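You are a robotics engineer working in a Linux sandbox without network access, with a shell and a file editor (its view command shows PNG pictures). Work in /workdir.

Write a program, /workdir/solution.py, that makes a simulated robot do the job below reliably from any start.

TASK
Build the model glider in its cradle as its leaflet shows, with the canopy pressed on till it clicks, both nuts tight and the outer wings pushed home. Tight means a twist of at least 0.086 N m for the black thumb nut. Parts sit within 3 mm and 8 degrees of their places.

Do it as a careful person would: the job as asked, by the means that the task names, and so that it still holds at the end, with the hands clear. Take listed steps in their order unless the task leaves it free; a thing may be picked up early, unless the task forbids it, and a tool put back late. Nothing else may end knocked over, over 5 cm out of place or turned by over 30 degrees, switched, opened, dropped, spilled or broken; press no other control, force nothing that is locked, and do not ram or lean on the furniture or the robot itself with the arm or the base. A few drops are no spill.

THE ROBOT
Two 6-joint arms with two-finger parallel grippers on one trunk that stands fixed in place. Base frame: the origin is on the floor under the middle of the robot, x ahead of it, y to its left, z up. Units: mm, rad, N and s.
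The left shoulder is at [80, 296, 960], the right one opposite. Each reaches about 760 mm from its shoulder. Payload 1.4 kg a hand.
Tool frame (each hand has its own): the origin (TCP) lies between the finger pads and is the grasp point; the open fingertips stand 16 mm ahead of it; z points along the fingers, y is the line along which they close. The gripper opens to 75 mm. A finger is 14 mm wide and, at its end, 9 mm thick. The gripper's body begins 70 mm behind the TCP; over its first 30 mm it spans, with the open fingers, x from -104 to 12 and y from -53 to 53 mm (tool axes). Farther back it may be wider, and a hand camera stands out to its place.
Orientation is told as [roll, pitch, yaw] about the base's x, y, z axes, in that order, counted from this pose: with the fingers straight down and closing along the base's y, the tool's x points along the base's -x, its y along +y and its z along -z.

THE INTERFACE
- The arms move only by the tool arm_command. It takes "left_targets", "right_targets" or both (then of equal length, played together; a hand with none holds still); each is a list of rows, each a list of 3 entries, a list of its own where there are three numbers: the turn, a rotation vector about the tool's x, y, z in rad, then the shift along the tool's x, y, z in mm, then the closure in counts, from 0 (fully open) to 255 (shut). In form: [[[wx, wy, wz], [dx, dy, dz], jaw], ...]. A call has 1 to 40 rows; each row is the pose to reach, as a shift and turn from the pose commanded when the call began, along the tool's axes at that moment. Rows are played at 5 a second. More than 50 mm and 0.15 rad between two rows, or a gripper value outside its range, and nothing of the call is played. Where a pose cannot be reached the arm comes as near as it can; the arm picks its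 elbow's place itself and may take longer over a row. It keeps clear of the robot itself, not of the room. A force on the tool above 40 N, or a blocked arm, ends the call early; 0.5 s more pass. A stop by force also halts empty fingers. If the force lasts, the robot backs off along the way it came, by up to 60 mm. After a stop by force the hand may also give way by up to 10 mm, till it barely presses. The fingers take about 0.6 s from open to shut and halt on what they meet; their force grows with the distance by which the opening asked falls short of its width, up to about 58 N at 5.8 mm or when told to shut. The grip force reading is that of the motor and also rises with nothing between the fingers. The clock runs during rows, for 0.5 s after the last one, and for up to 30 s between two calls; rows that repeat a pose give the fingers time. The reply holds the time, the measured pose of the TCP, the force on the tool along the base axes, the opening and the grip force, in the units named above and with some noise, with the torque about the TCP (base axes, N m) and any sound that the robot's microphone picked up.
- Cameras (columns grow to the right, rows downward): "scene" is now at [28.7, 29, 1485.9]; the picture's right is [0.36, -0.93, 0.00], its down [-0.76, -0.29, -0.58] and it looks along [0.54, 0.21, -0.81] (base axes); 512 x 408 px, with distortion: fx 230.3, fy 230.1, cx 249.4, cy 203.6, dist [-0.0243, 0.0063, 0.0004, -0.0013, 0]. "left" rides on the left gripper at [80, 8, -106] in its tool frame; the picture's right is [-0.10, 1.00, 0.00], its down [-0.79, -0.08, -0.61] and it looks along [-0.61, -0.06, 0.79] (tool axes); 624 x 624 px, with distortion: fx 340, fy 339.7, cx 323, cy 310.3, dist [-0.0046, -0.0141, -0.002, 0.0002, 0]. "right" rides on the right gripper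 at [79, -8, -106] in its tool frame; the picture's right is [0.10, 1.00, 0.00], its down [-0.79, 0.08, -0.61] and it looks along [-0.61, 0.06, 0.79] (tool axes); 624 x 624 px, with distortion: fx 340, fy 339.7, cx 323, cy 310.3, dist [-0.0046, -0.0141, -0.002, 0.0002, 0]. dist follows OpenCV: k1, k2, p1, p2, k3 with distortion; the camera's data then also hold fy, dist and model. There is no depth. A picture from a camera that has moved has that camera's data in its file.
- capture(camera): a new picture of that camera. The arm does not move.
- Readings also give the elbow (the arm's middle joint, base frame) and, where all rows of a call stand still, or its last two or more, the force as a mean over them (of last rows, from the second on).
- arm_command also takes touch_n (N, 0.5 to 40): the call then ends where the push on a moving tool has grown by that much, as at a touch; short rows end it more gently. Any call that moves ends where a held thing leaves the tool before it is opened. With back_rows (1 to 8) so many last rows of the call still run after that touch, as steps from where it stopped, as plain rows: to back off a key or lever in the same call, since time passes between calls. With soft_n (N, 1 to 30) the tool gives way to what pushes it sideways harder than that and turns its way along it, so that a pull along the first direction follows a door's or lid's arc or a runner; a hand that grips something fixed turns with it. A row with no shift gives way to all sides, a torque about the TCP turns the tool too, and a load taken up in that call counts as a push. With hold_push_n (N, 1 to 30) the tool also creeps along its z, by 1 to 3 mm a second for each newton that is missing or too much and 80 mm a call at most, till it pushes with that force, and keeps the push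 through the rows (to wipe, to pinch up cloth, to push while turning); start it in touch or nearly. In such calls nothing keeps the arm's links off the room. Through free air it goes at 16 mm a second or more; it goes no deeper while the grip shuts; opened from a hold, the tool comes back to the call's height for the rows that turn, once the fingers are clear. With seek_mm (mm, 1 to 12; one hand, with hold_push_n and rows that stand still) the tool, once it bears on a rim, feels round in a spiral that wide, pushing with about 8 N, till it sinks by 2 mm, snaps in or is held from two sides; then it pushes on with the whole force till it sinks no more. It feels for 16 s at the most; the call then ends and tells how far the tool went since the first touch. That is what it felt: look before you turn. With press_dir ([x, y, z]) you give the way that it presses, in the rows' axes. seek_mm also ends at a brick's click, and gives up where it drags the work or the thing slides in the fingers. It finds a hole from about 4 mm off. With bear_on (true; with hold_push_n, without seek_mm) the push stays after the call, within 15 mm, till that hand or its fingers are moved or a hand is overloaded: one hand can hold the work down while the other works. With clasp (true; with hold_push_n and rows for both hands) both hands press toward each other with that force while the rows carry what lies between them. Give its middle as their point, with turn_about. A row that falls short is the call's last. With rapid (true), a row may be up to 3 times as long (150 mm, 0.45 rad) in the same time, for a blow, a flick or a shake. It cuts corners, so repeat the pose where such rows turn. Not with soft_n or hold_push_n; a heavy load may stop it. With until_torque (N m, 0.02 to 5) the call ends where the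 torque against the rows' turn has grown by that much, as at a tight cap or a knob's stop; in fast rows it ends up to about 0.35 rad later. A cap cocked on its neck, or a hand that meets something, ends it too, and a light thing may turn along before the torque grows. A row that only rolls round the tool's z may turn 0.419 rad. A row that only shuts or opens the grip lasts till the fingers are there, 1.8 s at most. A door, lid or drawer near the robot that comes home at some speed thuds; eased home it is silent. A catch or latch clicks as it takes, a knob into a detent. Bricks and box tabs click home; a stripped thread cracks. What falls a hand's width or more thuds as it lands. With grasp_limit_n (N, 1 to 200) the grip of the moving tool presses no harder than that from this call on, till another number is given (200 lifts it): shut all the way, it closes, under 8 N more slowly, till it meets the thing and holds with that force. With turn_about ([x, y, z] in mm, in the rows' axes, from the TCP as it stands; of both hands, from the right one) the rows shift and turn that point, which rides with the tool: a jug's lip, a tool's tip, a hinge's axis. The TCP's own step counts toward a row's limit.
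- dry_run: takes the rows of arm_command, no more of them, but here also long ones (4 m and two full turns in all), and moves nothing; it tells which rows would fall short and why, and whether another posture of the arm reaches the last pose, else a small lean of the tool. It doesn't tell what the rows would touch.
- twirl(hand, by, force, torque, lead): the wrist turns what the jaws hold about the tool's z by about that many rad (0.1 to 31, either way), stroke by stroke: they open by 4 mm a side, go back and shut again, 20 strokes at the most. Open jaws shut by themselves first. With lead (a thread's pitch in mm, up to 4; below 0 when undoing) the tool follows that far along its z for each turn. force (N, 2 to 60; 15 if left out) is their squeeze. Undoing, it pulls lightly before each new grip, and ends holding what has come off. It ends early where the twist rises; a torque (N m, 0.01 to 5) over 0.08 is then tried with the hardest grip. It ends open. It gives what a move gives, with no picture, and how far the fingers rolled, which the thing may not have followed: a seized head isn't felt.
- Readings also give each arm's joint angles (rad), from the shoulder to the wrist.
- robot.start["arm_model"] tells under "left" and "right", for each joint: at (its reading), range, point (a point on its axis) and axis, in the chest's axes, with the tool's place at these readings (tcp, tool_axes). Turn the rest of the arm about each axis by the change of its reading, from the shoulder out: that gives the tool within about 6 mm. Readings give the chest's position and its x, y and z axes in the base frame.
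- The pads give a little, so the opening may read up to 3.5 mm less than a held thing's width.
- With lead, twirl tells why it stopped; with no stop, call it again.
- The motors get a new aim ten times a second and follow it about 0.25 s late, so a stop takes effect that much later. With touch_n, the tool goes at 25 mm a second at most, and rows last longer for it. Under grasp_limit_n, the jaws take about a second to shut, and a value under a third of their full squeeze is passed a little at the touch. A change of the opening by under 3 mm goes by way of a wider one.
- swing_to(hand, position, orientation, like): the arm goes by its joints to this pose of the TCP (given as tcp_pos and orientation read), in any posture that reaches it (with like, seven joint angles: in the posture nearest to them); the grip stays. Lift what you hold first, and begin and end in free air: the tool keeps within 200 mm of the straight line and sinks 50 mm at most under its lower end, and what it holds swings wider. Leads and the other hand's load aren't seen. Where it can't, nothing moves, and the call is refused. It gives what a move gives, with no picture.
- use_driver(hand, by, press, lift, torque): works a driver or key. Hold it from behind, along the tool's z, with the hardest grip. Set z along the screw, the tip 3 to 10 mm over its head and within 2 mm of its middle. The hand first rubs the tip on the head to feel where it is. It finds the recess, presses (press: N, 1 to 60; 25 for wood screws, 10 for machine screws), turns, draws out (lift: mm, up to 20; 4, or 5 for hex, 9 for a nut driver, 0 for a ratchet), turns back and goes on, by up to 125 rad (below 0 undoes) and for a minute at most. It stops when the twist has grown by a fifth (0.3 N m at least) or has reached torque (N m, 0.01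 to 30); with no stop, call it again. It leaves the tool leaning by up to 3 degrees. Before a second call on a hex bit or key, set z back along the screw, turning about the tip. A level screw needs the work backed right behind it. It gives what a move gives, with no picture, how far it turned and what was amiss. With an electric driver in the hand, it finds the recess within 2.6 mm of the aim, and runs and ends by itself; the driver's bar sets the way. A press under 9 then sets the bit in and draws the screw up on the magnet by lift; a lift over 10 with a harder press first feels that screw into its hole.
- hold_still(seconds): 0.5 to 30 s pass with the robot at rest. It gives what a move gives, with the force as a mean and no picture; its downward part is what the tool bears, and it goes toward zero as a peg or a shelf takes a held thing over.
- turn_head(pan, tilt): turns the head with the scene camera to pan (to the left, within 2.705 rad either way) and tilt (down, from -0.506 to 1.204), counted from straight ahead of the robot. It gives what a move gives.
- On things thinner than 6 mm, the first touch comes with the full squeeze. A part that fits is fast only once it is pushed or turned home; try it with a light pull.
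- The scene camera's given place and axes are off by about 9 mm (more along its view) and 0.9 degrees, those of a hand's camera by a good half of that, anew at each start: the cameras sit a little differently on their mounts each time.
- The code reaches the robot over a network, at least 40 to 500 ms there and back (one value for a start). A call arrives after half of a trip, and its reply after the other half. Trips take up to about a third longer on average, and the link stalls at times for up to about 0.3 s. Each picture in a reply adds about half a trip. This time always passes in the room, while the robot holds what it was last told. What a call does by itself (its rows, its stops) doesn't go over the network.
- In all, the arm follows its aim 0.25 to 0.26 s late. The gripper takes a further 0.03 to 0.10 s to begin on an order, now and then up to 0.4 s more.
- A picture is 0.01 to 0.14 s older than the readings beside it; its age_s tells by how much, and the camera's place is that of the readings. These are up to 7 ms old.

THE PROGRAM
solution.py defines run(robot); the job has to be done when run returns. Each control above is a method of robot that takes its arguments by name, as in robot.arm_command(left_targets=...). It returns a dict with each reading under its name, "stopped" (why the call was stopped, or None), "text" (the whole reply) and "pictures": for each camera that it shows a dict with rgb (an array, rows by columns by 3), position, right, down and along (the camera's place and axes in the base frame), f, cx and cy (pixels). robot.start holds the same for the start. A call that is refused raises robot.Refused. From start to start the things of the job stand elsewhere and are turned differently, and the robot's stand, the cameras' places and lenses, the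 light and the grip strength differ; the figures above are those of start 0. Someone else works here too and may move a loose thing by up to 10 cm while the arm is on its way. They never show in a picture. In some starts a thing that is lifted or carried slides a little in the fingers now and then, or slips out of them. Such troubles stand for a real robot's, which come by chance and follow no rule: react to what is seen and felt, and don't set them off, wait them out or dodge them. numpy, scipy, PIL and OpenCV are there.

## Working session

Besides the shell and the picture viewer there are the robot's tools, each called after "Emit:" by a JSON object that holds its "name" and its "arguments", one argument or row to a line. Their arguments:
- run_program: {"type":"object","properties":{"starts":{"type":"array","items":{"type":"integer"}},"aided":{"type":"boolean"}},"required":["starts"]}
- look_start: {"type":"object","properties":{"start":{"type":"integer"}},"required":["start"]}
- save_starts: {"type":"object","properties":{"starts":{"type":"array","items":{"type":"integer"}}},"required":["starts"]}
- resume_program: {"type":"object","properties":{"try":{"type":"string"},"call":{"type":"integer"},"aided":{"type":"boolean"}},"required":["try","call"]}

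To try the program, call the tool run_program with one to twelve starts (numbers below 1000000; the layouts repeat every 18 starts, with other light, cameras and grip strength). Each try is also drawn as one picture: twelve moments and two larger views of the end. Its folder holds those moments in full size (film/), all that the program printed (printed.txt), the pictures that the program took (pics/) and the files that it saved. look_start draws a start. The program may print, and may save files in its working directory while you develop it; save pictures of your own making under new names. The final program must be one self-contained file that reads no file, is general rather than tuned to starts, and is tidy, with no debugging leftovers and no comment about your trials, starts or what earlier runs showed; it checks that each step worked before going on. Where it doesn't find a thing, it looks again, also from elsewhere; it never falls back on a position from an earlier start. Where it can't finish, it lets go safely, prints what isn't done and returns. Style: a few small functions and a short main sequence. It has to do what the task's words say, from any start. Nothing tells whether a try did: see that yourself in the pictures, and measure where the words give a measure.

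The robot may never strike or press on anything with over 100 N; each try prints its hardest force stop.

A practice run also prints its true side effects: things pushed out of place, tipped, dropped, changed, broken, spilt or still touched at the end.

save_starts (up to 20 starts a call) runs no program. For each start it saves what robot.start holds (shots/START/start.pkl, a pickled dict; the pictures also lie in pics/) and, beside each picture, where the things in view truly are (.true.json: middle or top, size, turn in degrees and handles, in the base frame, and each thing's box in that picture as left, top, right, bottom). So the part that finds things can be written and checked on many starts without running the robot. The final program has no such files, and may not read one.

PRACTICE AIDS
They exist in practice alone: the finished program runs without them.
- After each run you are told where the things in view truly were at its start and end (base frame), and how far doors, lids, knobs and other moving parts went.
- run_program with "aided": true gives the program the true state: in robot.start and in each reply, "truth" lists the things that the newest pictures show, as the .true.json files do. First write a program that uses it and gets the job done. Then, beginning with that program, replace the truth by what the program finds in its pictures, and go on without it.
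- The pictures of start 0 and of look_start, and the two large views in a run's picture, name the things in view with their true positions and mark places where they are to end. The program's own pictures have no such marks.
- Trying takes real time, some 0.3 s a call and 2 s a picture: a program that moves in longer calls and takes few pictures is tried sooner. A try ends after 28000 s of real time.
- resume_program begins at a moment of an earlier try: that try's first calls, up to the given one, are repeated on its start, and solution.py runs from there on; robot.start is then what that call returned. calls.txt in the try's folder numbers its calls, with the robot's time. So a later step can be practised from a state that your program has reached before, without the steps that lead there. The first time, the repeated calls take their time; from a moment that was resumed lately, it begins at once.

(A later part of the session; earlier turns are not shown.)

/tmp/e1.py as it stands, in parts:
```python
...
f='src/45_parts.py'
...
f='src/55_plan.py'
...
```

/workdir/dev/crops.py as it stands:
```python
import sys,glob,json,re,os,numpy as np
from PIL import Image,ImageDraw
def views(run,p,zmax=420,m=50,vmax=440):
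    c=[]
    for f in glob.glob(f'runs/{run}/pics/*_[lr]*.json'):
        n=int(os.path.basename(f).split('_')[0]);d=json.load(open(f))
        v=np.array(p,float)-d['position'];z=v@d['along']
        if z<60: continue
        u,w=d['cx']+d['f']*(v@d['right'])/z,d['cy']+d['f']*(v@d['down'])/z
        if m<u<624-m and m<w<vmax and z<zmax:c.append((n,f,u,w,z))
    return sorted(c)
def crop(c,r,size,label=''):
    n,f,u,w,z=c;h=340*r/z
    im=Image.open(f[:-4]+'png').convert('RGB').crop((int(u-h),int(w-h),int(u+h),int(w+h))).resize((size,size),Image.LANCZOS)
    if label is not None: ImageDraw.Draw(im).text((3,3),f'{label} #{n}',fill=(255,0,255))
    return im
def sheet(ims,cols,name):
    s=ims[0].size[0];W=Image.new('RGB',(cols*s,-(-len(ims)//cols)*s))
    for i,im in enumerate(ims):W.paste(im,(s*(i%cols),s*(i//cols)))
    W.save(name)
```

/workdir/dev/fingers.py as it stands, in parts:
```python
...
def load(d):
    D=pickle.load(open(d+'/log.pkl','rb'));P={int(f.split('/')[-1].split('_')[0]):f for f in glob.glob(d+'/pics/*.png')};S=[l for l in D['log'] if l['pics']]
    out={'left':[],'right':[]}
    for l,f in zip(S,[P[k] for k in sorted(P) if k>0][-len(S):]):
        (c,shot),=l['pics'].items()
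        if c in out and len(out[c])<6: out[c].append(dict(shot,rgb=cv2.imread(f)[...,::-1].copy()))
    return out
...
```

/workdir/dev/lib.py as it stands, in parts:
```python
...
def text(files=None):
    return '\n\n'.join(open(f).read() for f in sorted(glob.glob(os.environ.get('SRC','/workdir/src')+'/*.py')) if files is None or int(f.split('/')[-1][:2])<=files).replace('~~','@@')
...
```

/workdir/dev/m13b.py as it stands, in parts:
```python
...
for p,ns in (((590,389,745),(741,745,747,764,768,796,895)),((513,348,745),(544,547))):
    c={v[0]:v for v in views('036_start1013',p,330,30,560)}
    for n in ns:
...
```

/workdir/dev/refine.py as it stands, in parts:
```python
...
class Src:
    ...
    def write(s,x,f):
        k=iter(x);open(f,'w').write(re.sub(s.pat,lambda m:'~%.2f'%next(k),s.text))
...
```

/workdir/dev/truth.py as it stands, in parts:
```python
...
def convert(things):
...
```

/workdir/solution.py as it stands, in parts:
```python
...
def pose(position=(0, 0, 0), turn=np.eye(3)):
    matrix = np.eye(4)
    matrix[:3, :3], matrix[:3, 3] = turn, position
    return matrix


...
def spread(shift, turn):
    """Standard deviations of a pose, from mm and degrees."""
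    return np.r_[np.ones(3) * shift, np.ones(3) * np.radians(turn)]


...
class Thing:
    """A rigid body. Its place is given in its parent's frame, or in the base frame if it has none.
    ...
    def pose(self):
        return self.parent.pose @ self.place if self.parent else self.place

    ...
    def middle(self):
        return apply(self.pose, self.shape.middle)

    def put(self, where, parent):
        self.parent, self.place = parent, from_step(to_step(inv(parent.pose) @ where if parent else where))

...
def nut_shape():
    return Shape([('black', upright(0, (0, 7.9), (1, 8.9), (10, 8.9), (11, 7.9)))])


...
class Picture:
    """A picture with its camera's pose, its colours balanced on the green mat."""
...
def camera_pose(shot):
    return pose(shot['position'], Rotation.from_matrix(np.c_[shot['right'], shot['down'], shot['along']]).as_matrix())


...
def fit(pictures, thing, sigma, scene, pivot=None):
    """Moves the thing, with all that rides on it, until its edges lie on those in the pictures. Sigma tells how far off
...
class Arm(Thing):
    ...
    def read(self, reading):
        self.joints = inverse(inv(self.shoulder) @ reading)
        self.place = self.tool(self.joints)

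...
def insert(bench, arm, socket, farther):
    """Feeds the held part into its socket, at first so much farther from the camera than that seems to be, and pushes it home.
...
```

```bash
cd /workdir && export OMP_NUM_THREADS=1 && sed -n 350,412p solution.py | cut -c1-200; sed -n 425,520p solution.py | cut -c1-200; grep -n "def look(" -A16 solution.py | cut -c1-200; sed -n 312,315p solution.py | cut -c1-220; sed -n 1009,1022p solution.py | cut -c1-220
```

```text
class Picture:
    """A picture with its camera's pose, its colours balanced on the green mat."""

    def __init__(self, shot, camera):
        self.camera, self.maps = camera, {}
        self.matrix = np.array([[shot['f'], 0, shot['cx']], [0, shot['fy'], shot['cy']], [0, 0, 1]])
        self.dist = np.array(shot['dist'], float)
        self.rgb = shot['rgb'].astype('f4')
        hue, saturation, value = cv2.split(cv2.cvtColor(self.rgb, cv2.COLOR_RGB2HSV))
        mat = (abs(hue - 145) < 30) & (abs(saturation - 0.37) < 0.17) & (value > 40)
        gain = COLOURS['mat'][0] / np.median(self.rgb[mat], axis=0) if mat.mean() > 0.02 else np.ones(3)
        self.tint, self.light = tint_and_light(cv2.GaussianBlur(self.rgb, (0, 0), 0.6) * gain.astype('f4'))
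        self.free = np.pad(np.ones(np.array(mat.shape) - 12, 'u1'), 6)

    @property
    def eye(self):
        return self.camera[:3, 3]

    def cover(self, things):
        """Leaves out the part of the picture that these things take up."""
        for thing in things:
            for _, corners in thing.shape.solids[:1 if thing.name in ('left', 'right') else None]:
                outline = cv2.convexHull(self.project(apply(thing.pose, corners)).clip(-3000, 3000).round().astype('i4'))
                cv2.fillConvexPoly(self.free, outline, 0)
                cv2.polylines(self.free, [outline], True, 0, 6)

    def project(self, points):
        local = (points - self.eye) @ self.camera[:3, :3]
        x, y = (local[..., k] / np.maximum(local[..., 2], 1e-3) for k in (0, 1))
        k1, k2, p1, p2, _ = self.dist
        r2 = np.minimum(x * x + y * y, 2.5)
        radial = 1 + k1 * r2 + k2 * r2 * r2
        u, v = x * radial + 2 * p1 * x * y + p2 * (r2 + 2 * x * x), y * radial + p1 * (r2 + 2 * y * y) + 2 * p2 * x * y
        return np.stack([u, v], -1) * np.diag(self.matrix)[:2] + self.matrix[:2, 2]

    def is_free(self, pixels):
        at = np.clip(pixels.round(), 0, np.array(self.free.shape[::-1]) - 1).astype(int)
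        return self.free[at[..., 1], at[..., 0]] > 0

    def shows(self, points, blockers=(), grow=0.4):
        shown = self.is_free(self.project(points))
        for thing in blockers:
            into = inv(thing.pose)
            shown[shown] = ~thing.shape.hides(apply(into, points[shown]), apply(into, self.eye), grow)
        return shown

    def likeness(self, colour):
        """For each pixel, from 0 to 1, how well it suits the colour."""
        if colour not in self.maps:
            rgb, tolerance, darkest, lightest = COLOURS[colour]
            off_tint = norm(self.tint - tint_and_light(np.array(rgb, 'f4'))[0], axis=-1) / tolerance
            off_light = (self.light - np.clip(self.light, np.log(darkest + 10), np.log(lightest + 10))) / 0.15
            self.maps[colour] = np.exp(-0.5 * (off_tint ** 2 + off_light ** 2)).astype('f4')
        return self.maps[colour]

    def suits(self, colours, pixels):
        """The likeness at rows of pixels, each row for its own colour."""
        result = np.zeros(pixels.shape[:2], 'f4')
        for colour in set(colours):
            result[colours == colour] = pick(self.likeness(colour), pixels[colours == colour])
        return result


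def trace(picture, thing, scene):
    """The thing's edge samples that the picture should show: points, pixels, outward normals in the picture,
    their shift per mm of the point's shift, lengths in pixels, colours, and which lie on the silhouette."""
    shape, where = thing.shape, thing.pose
    index, rim = shape.outline(apply(inv(where), picture.eye))
    points = apply(where, shape.points[index])
    shown = picture.shows(points, [other for other in scene if other is not thing])
    index, rim, points = index[shown], rim[shown], points[shown]
    pixels = picture.project(points)
    slope = np.stack([(picture.project(points + 0.01 * axis) - pixels) / 0.01 for axis in np.eye(3)], 2)
    along, outward = (np.einsum('nij,nj->ni', slope, v[index] @ where[:3, :3].T) for v in (shape.along, shape.outward))
    normal = unit(along[:, ::-1] * (1, -1))
    normal *= np.where((normal * outward).sum(1) < 0, -1, 1)[:, None]
    length = norm(along, axis=1) * shape.length[index]
    return points, pixels, normal, np.einsum('ni,nij->nj', normal, slope), length, shape.colour[index], rim, index


def edge_profile(picture, pixels, normal, colours, reach):
    """Along each normal, in half pixels out to the reach: the picture's gradient, and from 0 to 1 how much it looks like that edge."""
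    offsets = np.arange(-reach - 0.5, reach + 0.6, 0.5)
    line = pixels[:, None] + offsets[:, None] * normal[:, None]
    across = (normal[:, ::-1] * (1, -1))[:, None]
    rgb = sum(pick(picture.rgb, line + k * across, cv2.INTER_CUBIC) for k in (-1, 0, 1)) / 3
    gradient = norm(rgb[:, 2:] - rgb[:, :-2], axis=2)
    inside = picture.suits(colours, line[:, 1:-1] - 1.8 * normal[:, None])
    peak = gradient >= maximum_filter1d(gradient, 5, axis=1)
    strength = np.maximum(gradient - 3, 0)
    return gradient, peak * strength / (strength + 8) * (0.3 + 0.7 * inside)


def gather(pictures, things, scene, pivot, reach):
    """For all shown edge samples: their outward shift in pixels per step of the pivot, their weights and their profiles."""
    rows = []
    for picture, thing in product(pictures, things):
        points, pixels, normal, slope, length, colours, rim, _ = trace(picture, thing, scene)
        if len(points):
            shift = np.c_[slope @ pivot[:3, :3], np.cross(points - pivot[:3, 3], slope) @ pivot[:3, :3], rim]
            rows.append((shift, np.minimum(length, 4), *edge_profile(picture, pixels, normal, colours, reach)))
    return [np.concatenate(column) for column in zip(*rows)]


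def coarse_step(shift, weight, likely, sigma, reach):
    """The step that lays the most edge samples on likely edges, by an annealed random search."""
    random = np.random.default_rng(0)
    rows = random.choice(len(weight), 250, p=weight / weight.sum())
    shift, likely = shift[rows, :6], likely[rows]
    steps = random.normal(size=(3000, 6)) * sigma * random.uniform(0.3, 1.3, (3000, 1))
    for blur in np.geomspace(max(reach / 8, 1.2), 0.8, 5):
        near = np.exp(-0.5 * (np.arange(-6, 6.1, 0.5) / blur) ** 2)
        padded = np.pad(likely, ((0, 0), (13, 13)))
        table = (sliding_window_view(padded, len(near), axis=1) * near).max(2)
        at = np.clip(np.rint(2 * (steps @ shift.T + reach) + 1).astype(int), 0, table.shape[1] - 1)
        score = 60 * table[np.arange(len(rows)), at].mean(1) - 0.5 * ((steps / sigma) ** 2).sum(1)
        best = steps[np.argsort(-score)[:60]]
        scatter = np.linalg.inv(6 * shift.T @ shift / len(rows) / blur ** 2 + np.diag(4 / sigma ** 2))
        steps = np.vstack([best, np.repeat(best, 16, 0) + random.normal(size=(960, 6)) @ np.linalg.cholesky(scatter).T])
    return best[0]


def nearest_edges(gradient, likely, reach):
    """For each profile, the offset of its likeliest edge near the middle, and how likely that is."""
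    offsets = np.arange(-reach, reach + 0.1, 0.5)
    at = 1 + (likely * np.exp(-0.5 * (offsets / (0.55 * reach)) ** 2))[:, 1:-1].argmax(1)
    before, here, after = (gradient[np.arange(len(at)), at + k] for k in (-1, 0, 1))
    fraction = np.clip(0.25 * (before - after) / np.minimum(before + after - 2 * here, -1e-6), -0.25, 0.25)
    return offsets[at] + fraction, likely[np.arange(len(at)), at]


def fit(pictures, thing, sigma, scene, pivot=None):
    """Moves the thing, with all that rides on it, until its edges lie on those in the pictures. Sigma tells how far off
    it may be, along and about the pivot's axes. Returns the share of its outline that the pictures bear out."""
    things = [other for other in scene if other.rides_on(thing)]
    pivot = pose(thing.middle, thing.pose[:3, :3]) if pivot is None else pivot
    grip, step = inv(pivot) @ thing.pose, np.zeros(7)
    prior = np.diag(np.r_[sigma, 0.25] ** -2.0)
    for stage, reach in enumerate((2, 0, 4, 3, 2.5, 2.5)):
        reach = reach or np.clip(np.ceil(2.5 * np.percentile(norm(shift[:, :6] * sigma, axis=1), 95)), 5, 40)
        rows = gather(pictures, things, scene, pivot @ from_step(step), reach)
        if not rows or rows[1].sum() < 25:
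            return 0.0
        shift, weight, gradient, likely = rows
        if stage == 1:
            step[:6] = coarse_step(shift, weight, likely, sigma, reach)
        elif stage > 1:
            offset, sure = nearest_edges(gradient, likely, reach)
            offset, change = offset - shift[:, 6] * step[6], np.zeros(7)
            for _ in range(4):
                miss = offset - shift @ change
                trust = weight * sure / (1 + (miss / (reach / 4)) ** 2) ** 2 / (1 + weight.sum() / 1200)
                change = np.linalg.solve(shift.T * trust @ shift + prior, shift.T @ (trust * offset) - prior @ step)
            step += change
        thing.put(pivot @ from_step(step) @ grip, thing.parent)
    return float(np.average(np.minimum(sure / 0.5, 1) * np.exp(-0.5 * (miss / 0.9) ** 2), weights=weight))


def colour_scores(picture, shape, poses):
707:    def look(self):
708-        """Takes a picture with the hand's camera, and takes it anew while the arm still sways."""
709-        for _ in range(3):
710-            before, shot = self.pose, self.robot.capture(camera=self.name)['pictures'][self.name]
711-            self.read(camera_pose(shot) @ inv(self.rated_mount))
712-            if separation(before, self.pose, 0) < 3:
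713-                break
714-        picture = Picture(shot, self.pose @ self.mount)
715-        picture.shot, picture.joints = shot, self.joints
716-        picture.cover([self, *self.fingers.values()])
717-        self.picture = picture
718-        return picture
719-
720-    def find_fingers(self, shots):
721-        """Finds how the camera sits on the hand, from pictures of the open fingers."""
722-        pictures, finds = [Picture(shot, self.mount) for shot in shots], []
723-        for guess in [(0, 0, 0), *product((8, -8), repeat=3), *13 * np.eye(3), *-13 * np.eye(3)]:
def nut_shape():
    return Shape([('black', upright(0, (0, 7.9), (1, 8.9), (10, 8.9), (11, 7.9)))])


def fixtures(cradle):
    """What the hands keep clear of besides the parts: the leaflet, the other kits on the table, and the robot's trunk."""
    blocks = {'leaflet': apply(pose((227, 0, 0), ry(0.64)), box(0, 60, -135, 255, 0, 340)), 'building board': box(-125, 90, 415, 800, 0, 20),
              'other kits': box(-130, 300, 465, 800, 0, 55)}
    found = [Thing(name, Shape([('white', block)]), cradle.pose) for name, block in blocks.items()]
    return [*found, Thing('trunk', Shape([('black', box(-200, 130, -380, 380, 600, 1060))]), pose())]


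# ---------------------------------------------------------------- the bench: what is where, and ways between

SURE, LIKELY = 0.95, 0.72  # what a find must be worth to end a search, and to count at all
SIGHT = np.array([-0.22, 0, 0.975])
```

```bash
cd /workdir && export OMP_NUM_THREADS=1 && cat > dev/m13c.py <<'E'
import sys;sys.path.insert(0,'dev');sys.path.insert(0,'.')
from crops import *
import solution as S
def pic(f):
    d=json.load(open(f));d['rgb']=np.asarray(Image.open(f[:-4]+'png').convert('RGB'));return S.Picture(d,S.camera_pose(d))
for p,seq in (((590,389,740),((741,745,747),(764,768,771),(792,796,798),(891,895,897))),((513,348,740),((544,547),))):
    c={v[0]:v for v in views('036_start1013',np.add(p,(0,0,5)),330,30,560)}
    for ns in seq:
        t=S.Thing('nut',S.nut_shape(),S.pose(p));out=[]
        for n,sh in zip(ns,(4,1.5,4)):
            before=t.pose=t.pose if False else t.pose if False else None or t.pose if False else None
            break
        for n,sh in zip(ns,(4,1.5,4)):
            b=S.pose((*t.middle[:2],740));t.put(b,None)
            s=S.fit([pic(c[n][1])],t,S.spread((sh,sh,1.5),(.3,.3,sh)),[t],S.pose(t.middle))
            out.append(f'{n}: {s:.2f} {(t.pose[:3,3]-p).round(1)}')
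            if s<.45:t.put(b,None)
        print(' | '.join(out))
E
python3 - <<'E'
t=open('dev/m13c.py').read()
a=t.index("        for n,sh in zip(ns,(4,1.5,4)):\n            before");b=t.index("        for n,sh in zip(ns,(4,1.5,4)):\n            b=")
open('dev/m13c.py','w').write(t[:a]+t[b:])
E
python3 dev/m13c.py
```

```text
741: 0.93 [-0.2  3.1  2.1] | 745: 0.72 [0.  2.4 2.4] | 747: 0.84 [3.6 1.6 0.8]
764: 0.89 [0.4 1.2 2.4] | 768: 0.71 [0.4 2.5 2.2] | 771: 0.87 [1.8 2.2 0.6]
792: 0.89 [-0.5  3.5  2.4] | 796: 0.68 [0.  3.6 2.6] | 798: 0.88 [1.7 2.6 0.8]
891: 0.91 [-0.1  3.6  2.3] | 895: 0.72 [0.1 4.6 2.7] | 897: 0.86 [2.6 0.9 0.6]
544: 0.92 [0.8 2.8 1.3] | 547: 0.84 [0.3 4.2 1.8]
```

```bash
cd /workdir && export OMP_NUM_THREADS=1 && cat > dev/e36.py <<'E'
import sys;sys.path.insert(0,'dev')
from crops import *
ims=[]
for s in range(1012,1018):
    im=Image.open(sorted(glob.glob(f'runs/036_start{s}/film/11_*'))[0]).convert('RGB');w,h=im.size
    im=im.crop((int(w*.3),int(h*.18),int(w*.3+h*.58),int(h*.76))).resize((260,260),Image.LANCZOS)
    ImageDraw.Draw(im).text((4,4),str(s),fill=(255,0,0));ims.append(im)
c=views('036_start1016',(638,360,769),450,40,520);print([v[0] for v in c])
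ims+=[crop(c[i],110,260,1016) for i in np.linspace(0,len(c)-1,12).astype(int)]
run='035_start1003';fs={int(os.path.basename(f).split('_')[0]):f for f in glob.glob(f'runs/{run}/pics/*_[lr]*.png')}
ns=[n for n in sorted(fs) if 89<n<118];print(ns)
d=json.load(open(fs[ns[-3]][:-3]+'json'));R=np.array([d['right'],d['down'],d['along']])
for n in ns[:12]:
    im=Image.open(fs[n]).convert('RGB').crop((112,40,512,440)).resize((260,260));ImageDraw.Draw(im).text((3,3),f'1003 #{n}',fill=(255,0,255));ims.append(im)
sheet(ims,6,'pics/e36.png')
E
python3 dev/e36.py; cmp solution.py old/solution_035.py && echo "solution.py is the tested final build"; grep -n -i -E "start [0-9]|run [0-9]|trial|debug|todo" solution.py | head
```

```text
[15, 51, 54, 61, 109, 158, 230, 233, 239, 284, 289, 291, 293, 295, 297, 303, 494, 497, 506, 897, 900, 907, 958, 960, 963, 973]
[91, 102, 107, 110, 112, 115, 117]
solution.py is the tested final build
1129:            trial = Thing(thing.name, thing.shape, guess)
1130:            riders = [Thing('rider', *rider, trial)] if rider else []
1132:                support = fit([picture], trial, sigma * scale, [trial, *riders, *others], pose(trial.middle, rz(heading(guess @ inv(rest)))))
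1133:            shown = picture.shows(apply(trial.pose, thing.shape.skin), others).mean()
1134:            apart = self.is_apart(trial.middle, others + self.fixtures)
1135:            return apart * (support + colour_scores(picture, thing.shape, trial.pose[None])[0] / 2) * min(1, 0.35 + shown) * (shown > 0.45), trial.pose
1163:            trial = Thing('cradle', self.cradle.shape, guess)
1165:                support = fit([picture], trial, sigma, [trial])
1166:            if separation(trial.pose, home, 250) < 25 + 70 * unsure:
1167:                finds.append((support, trial.pose))
```

View /workdir/pics/e36.png

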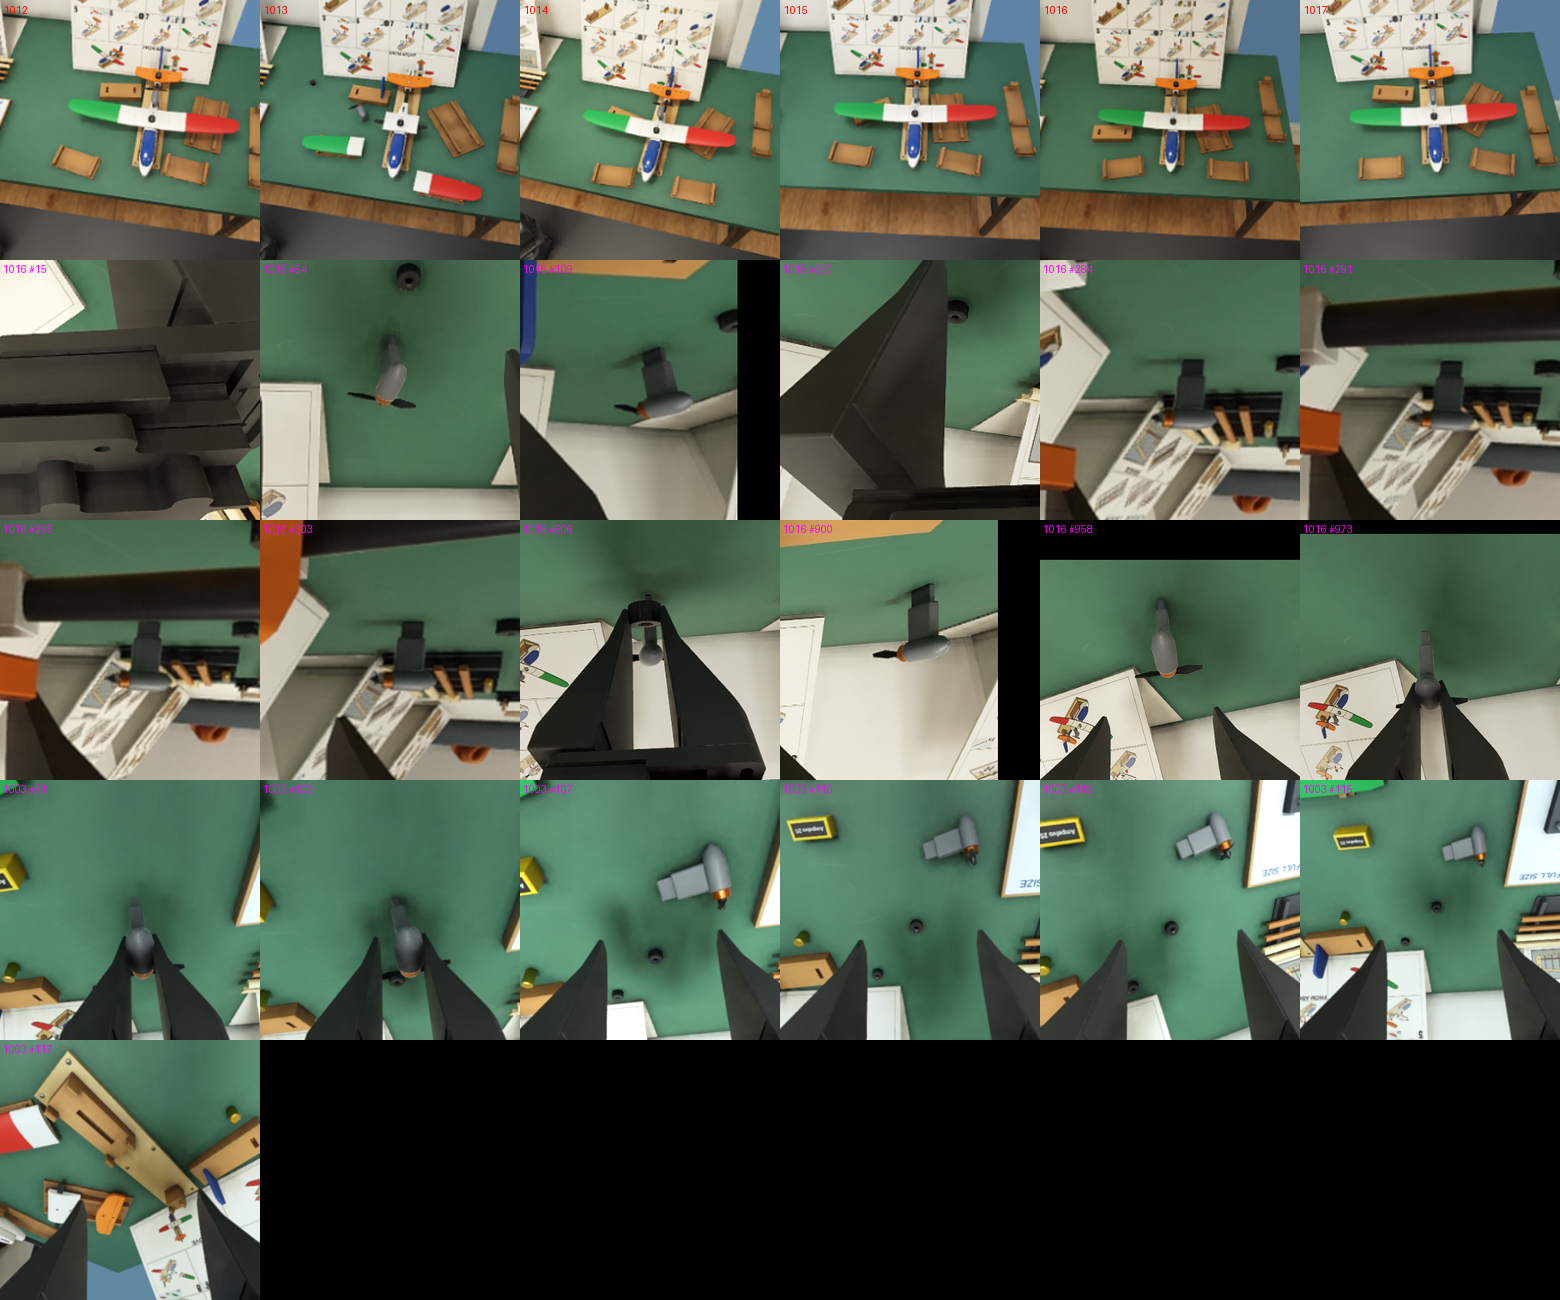

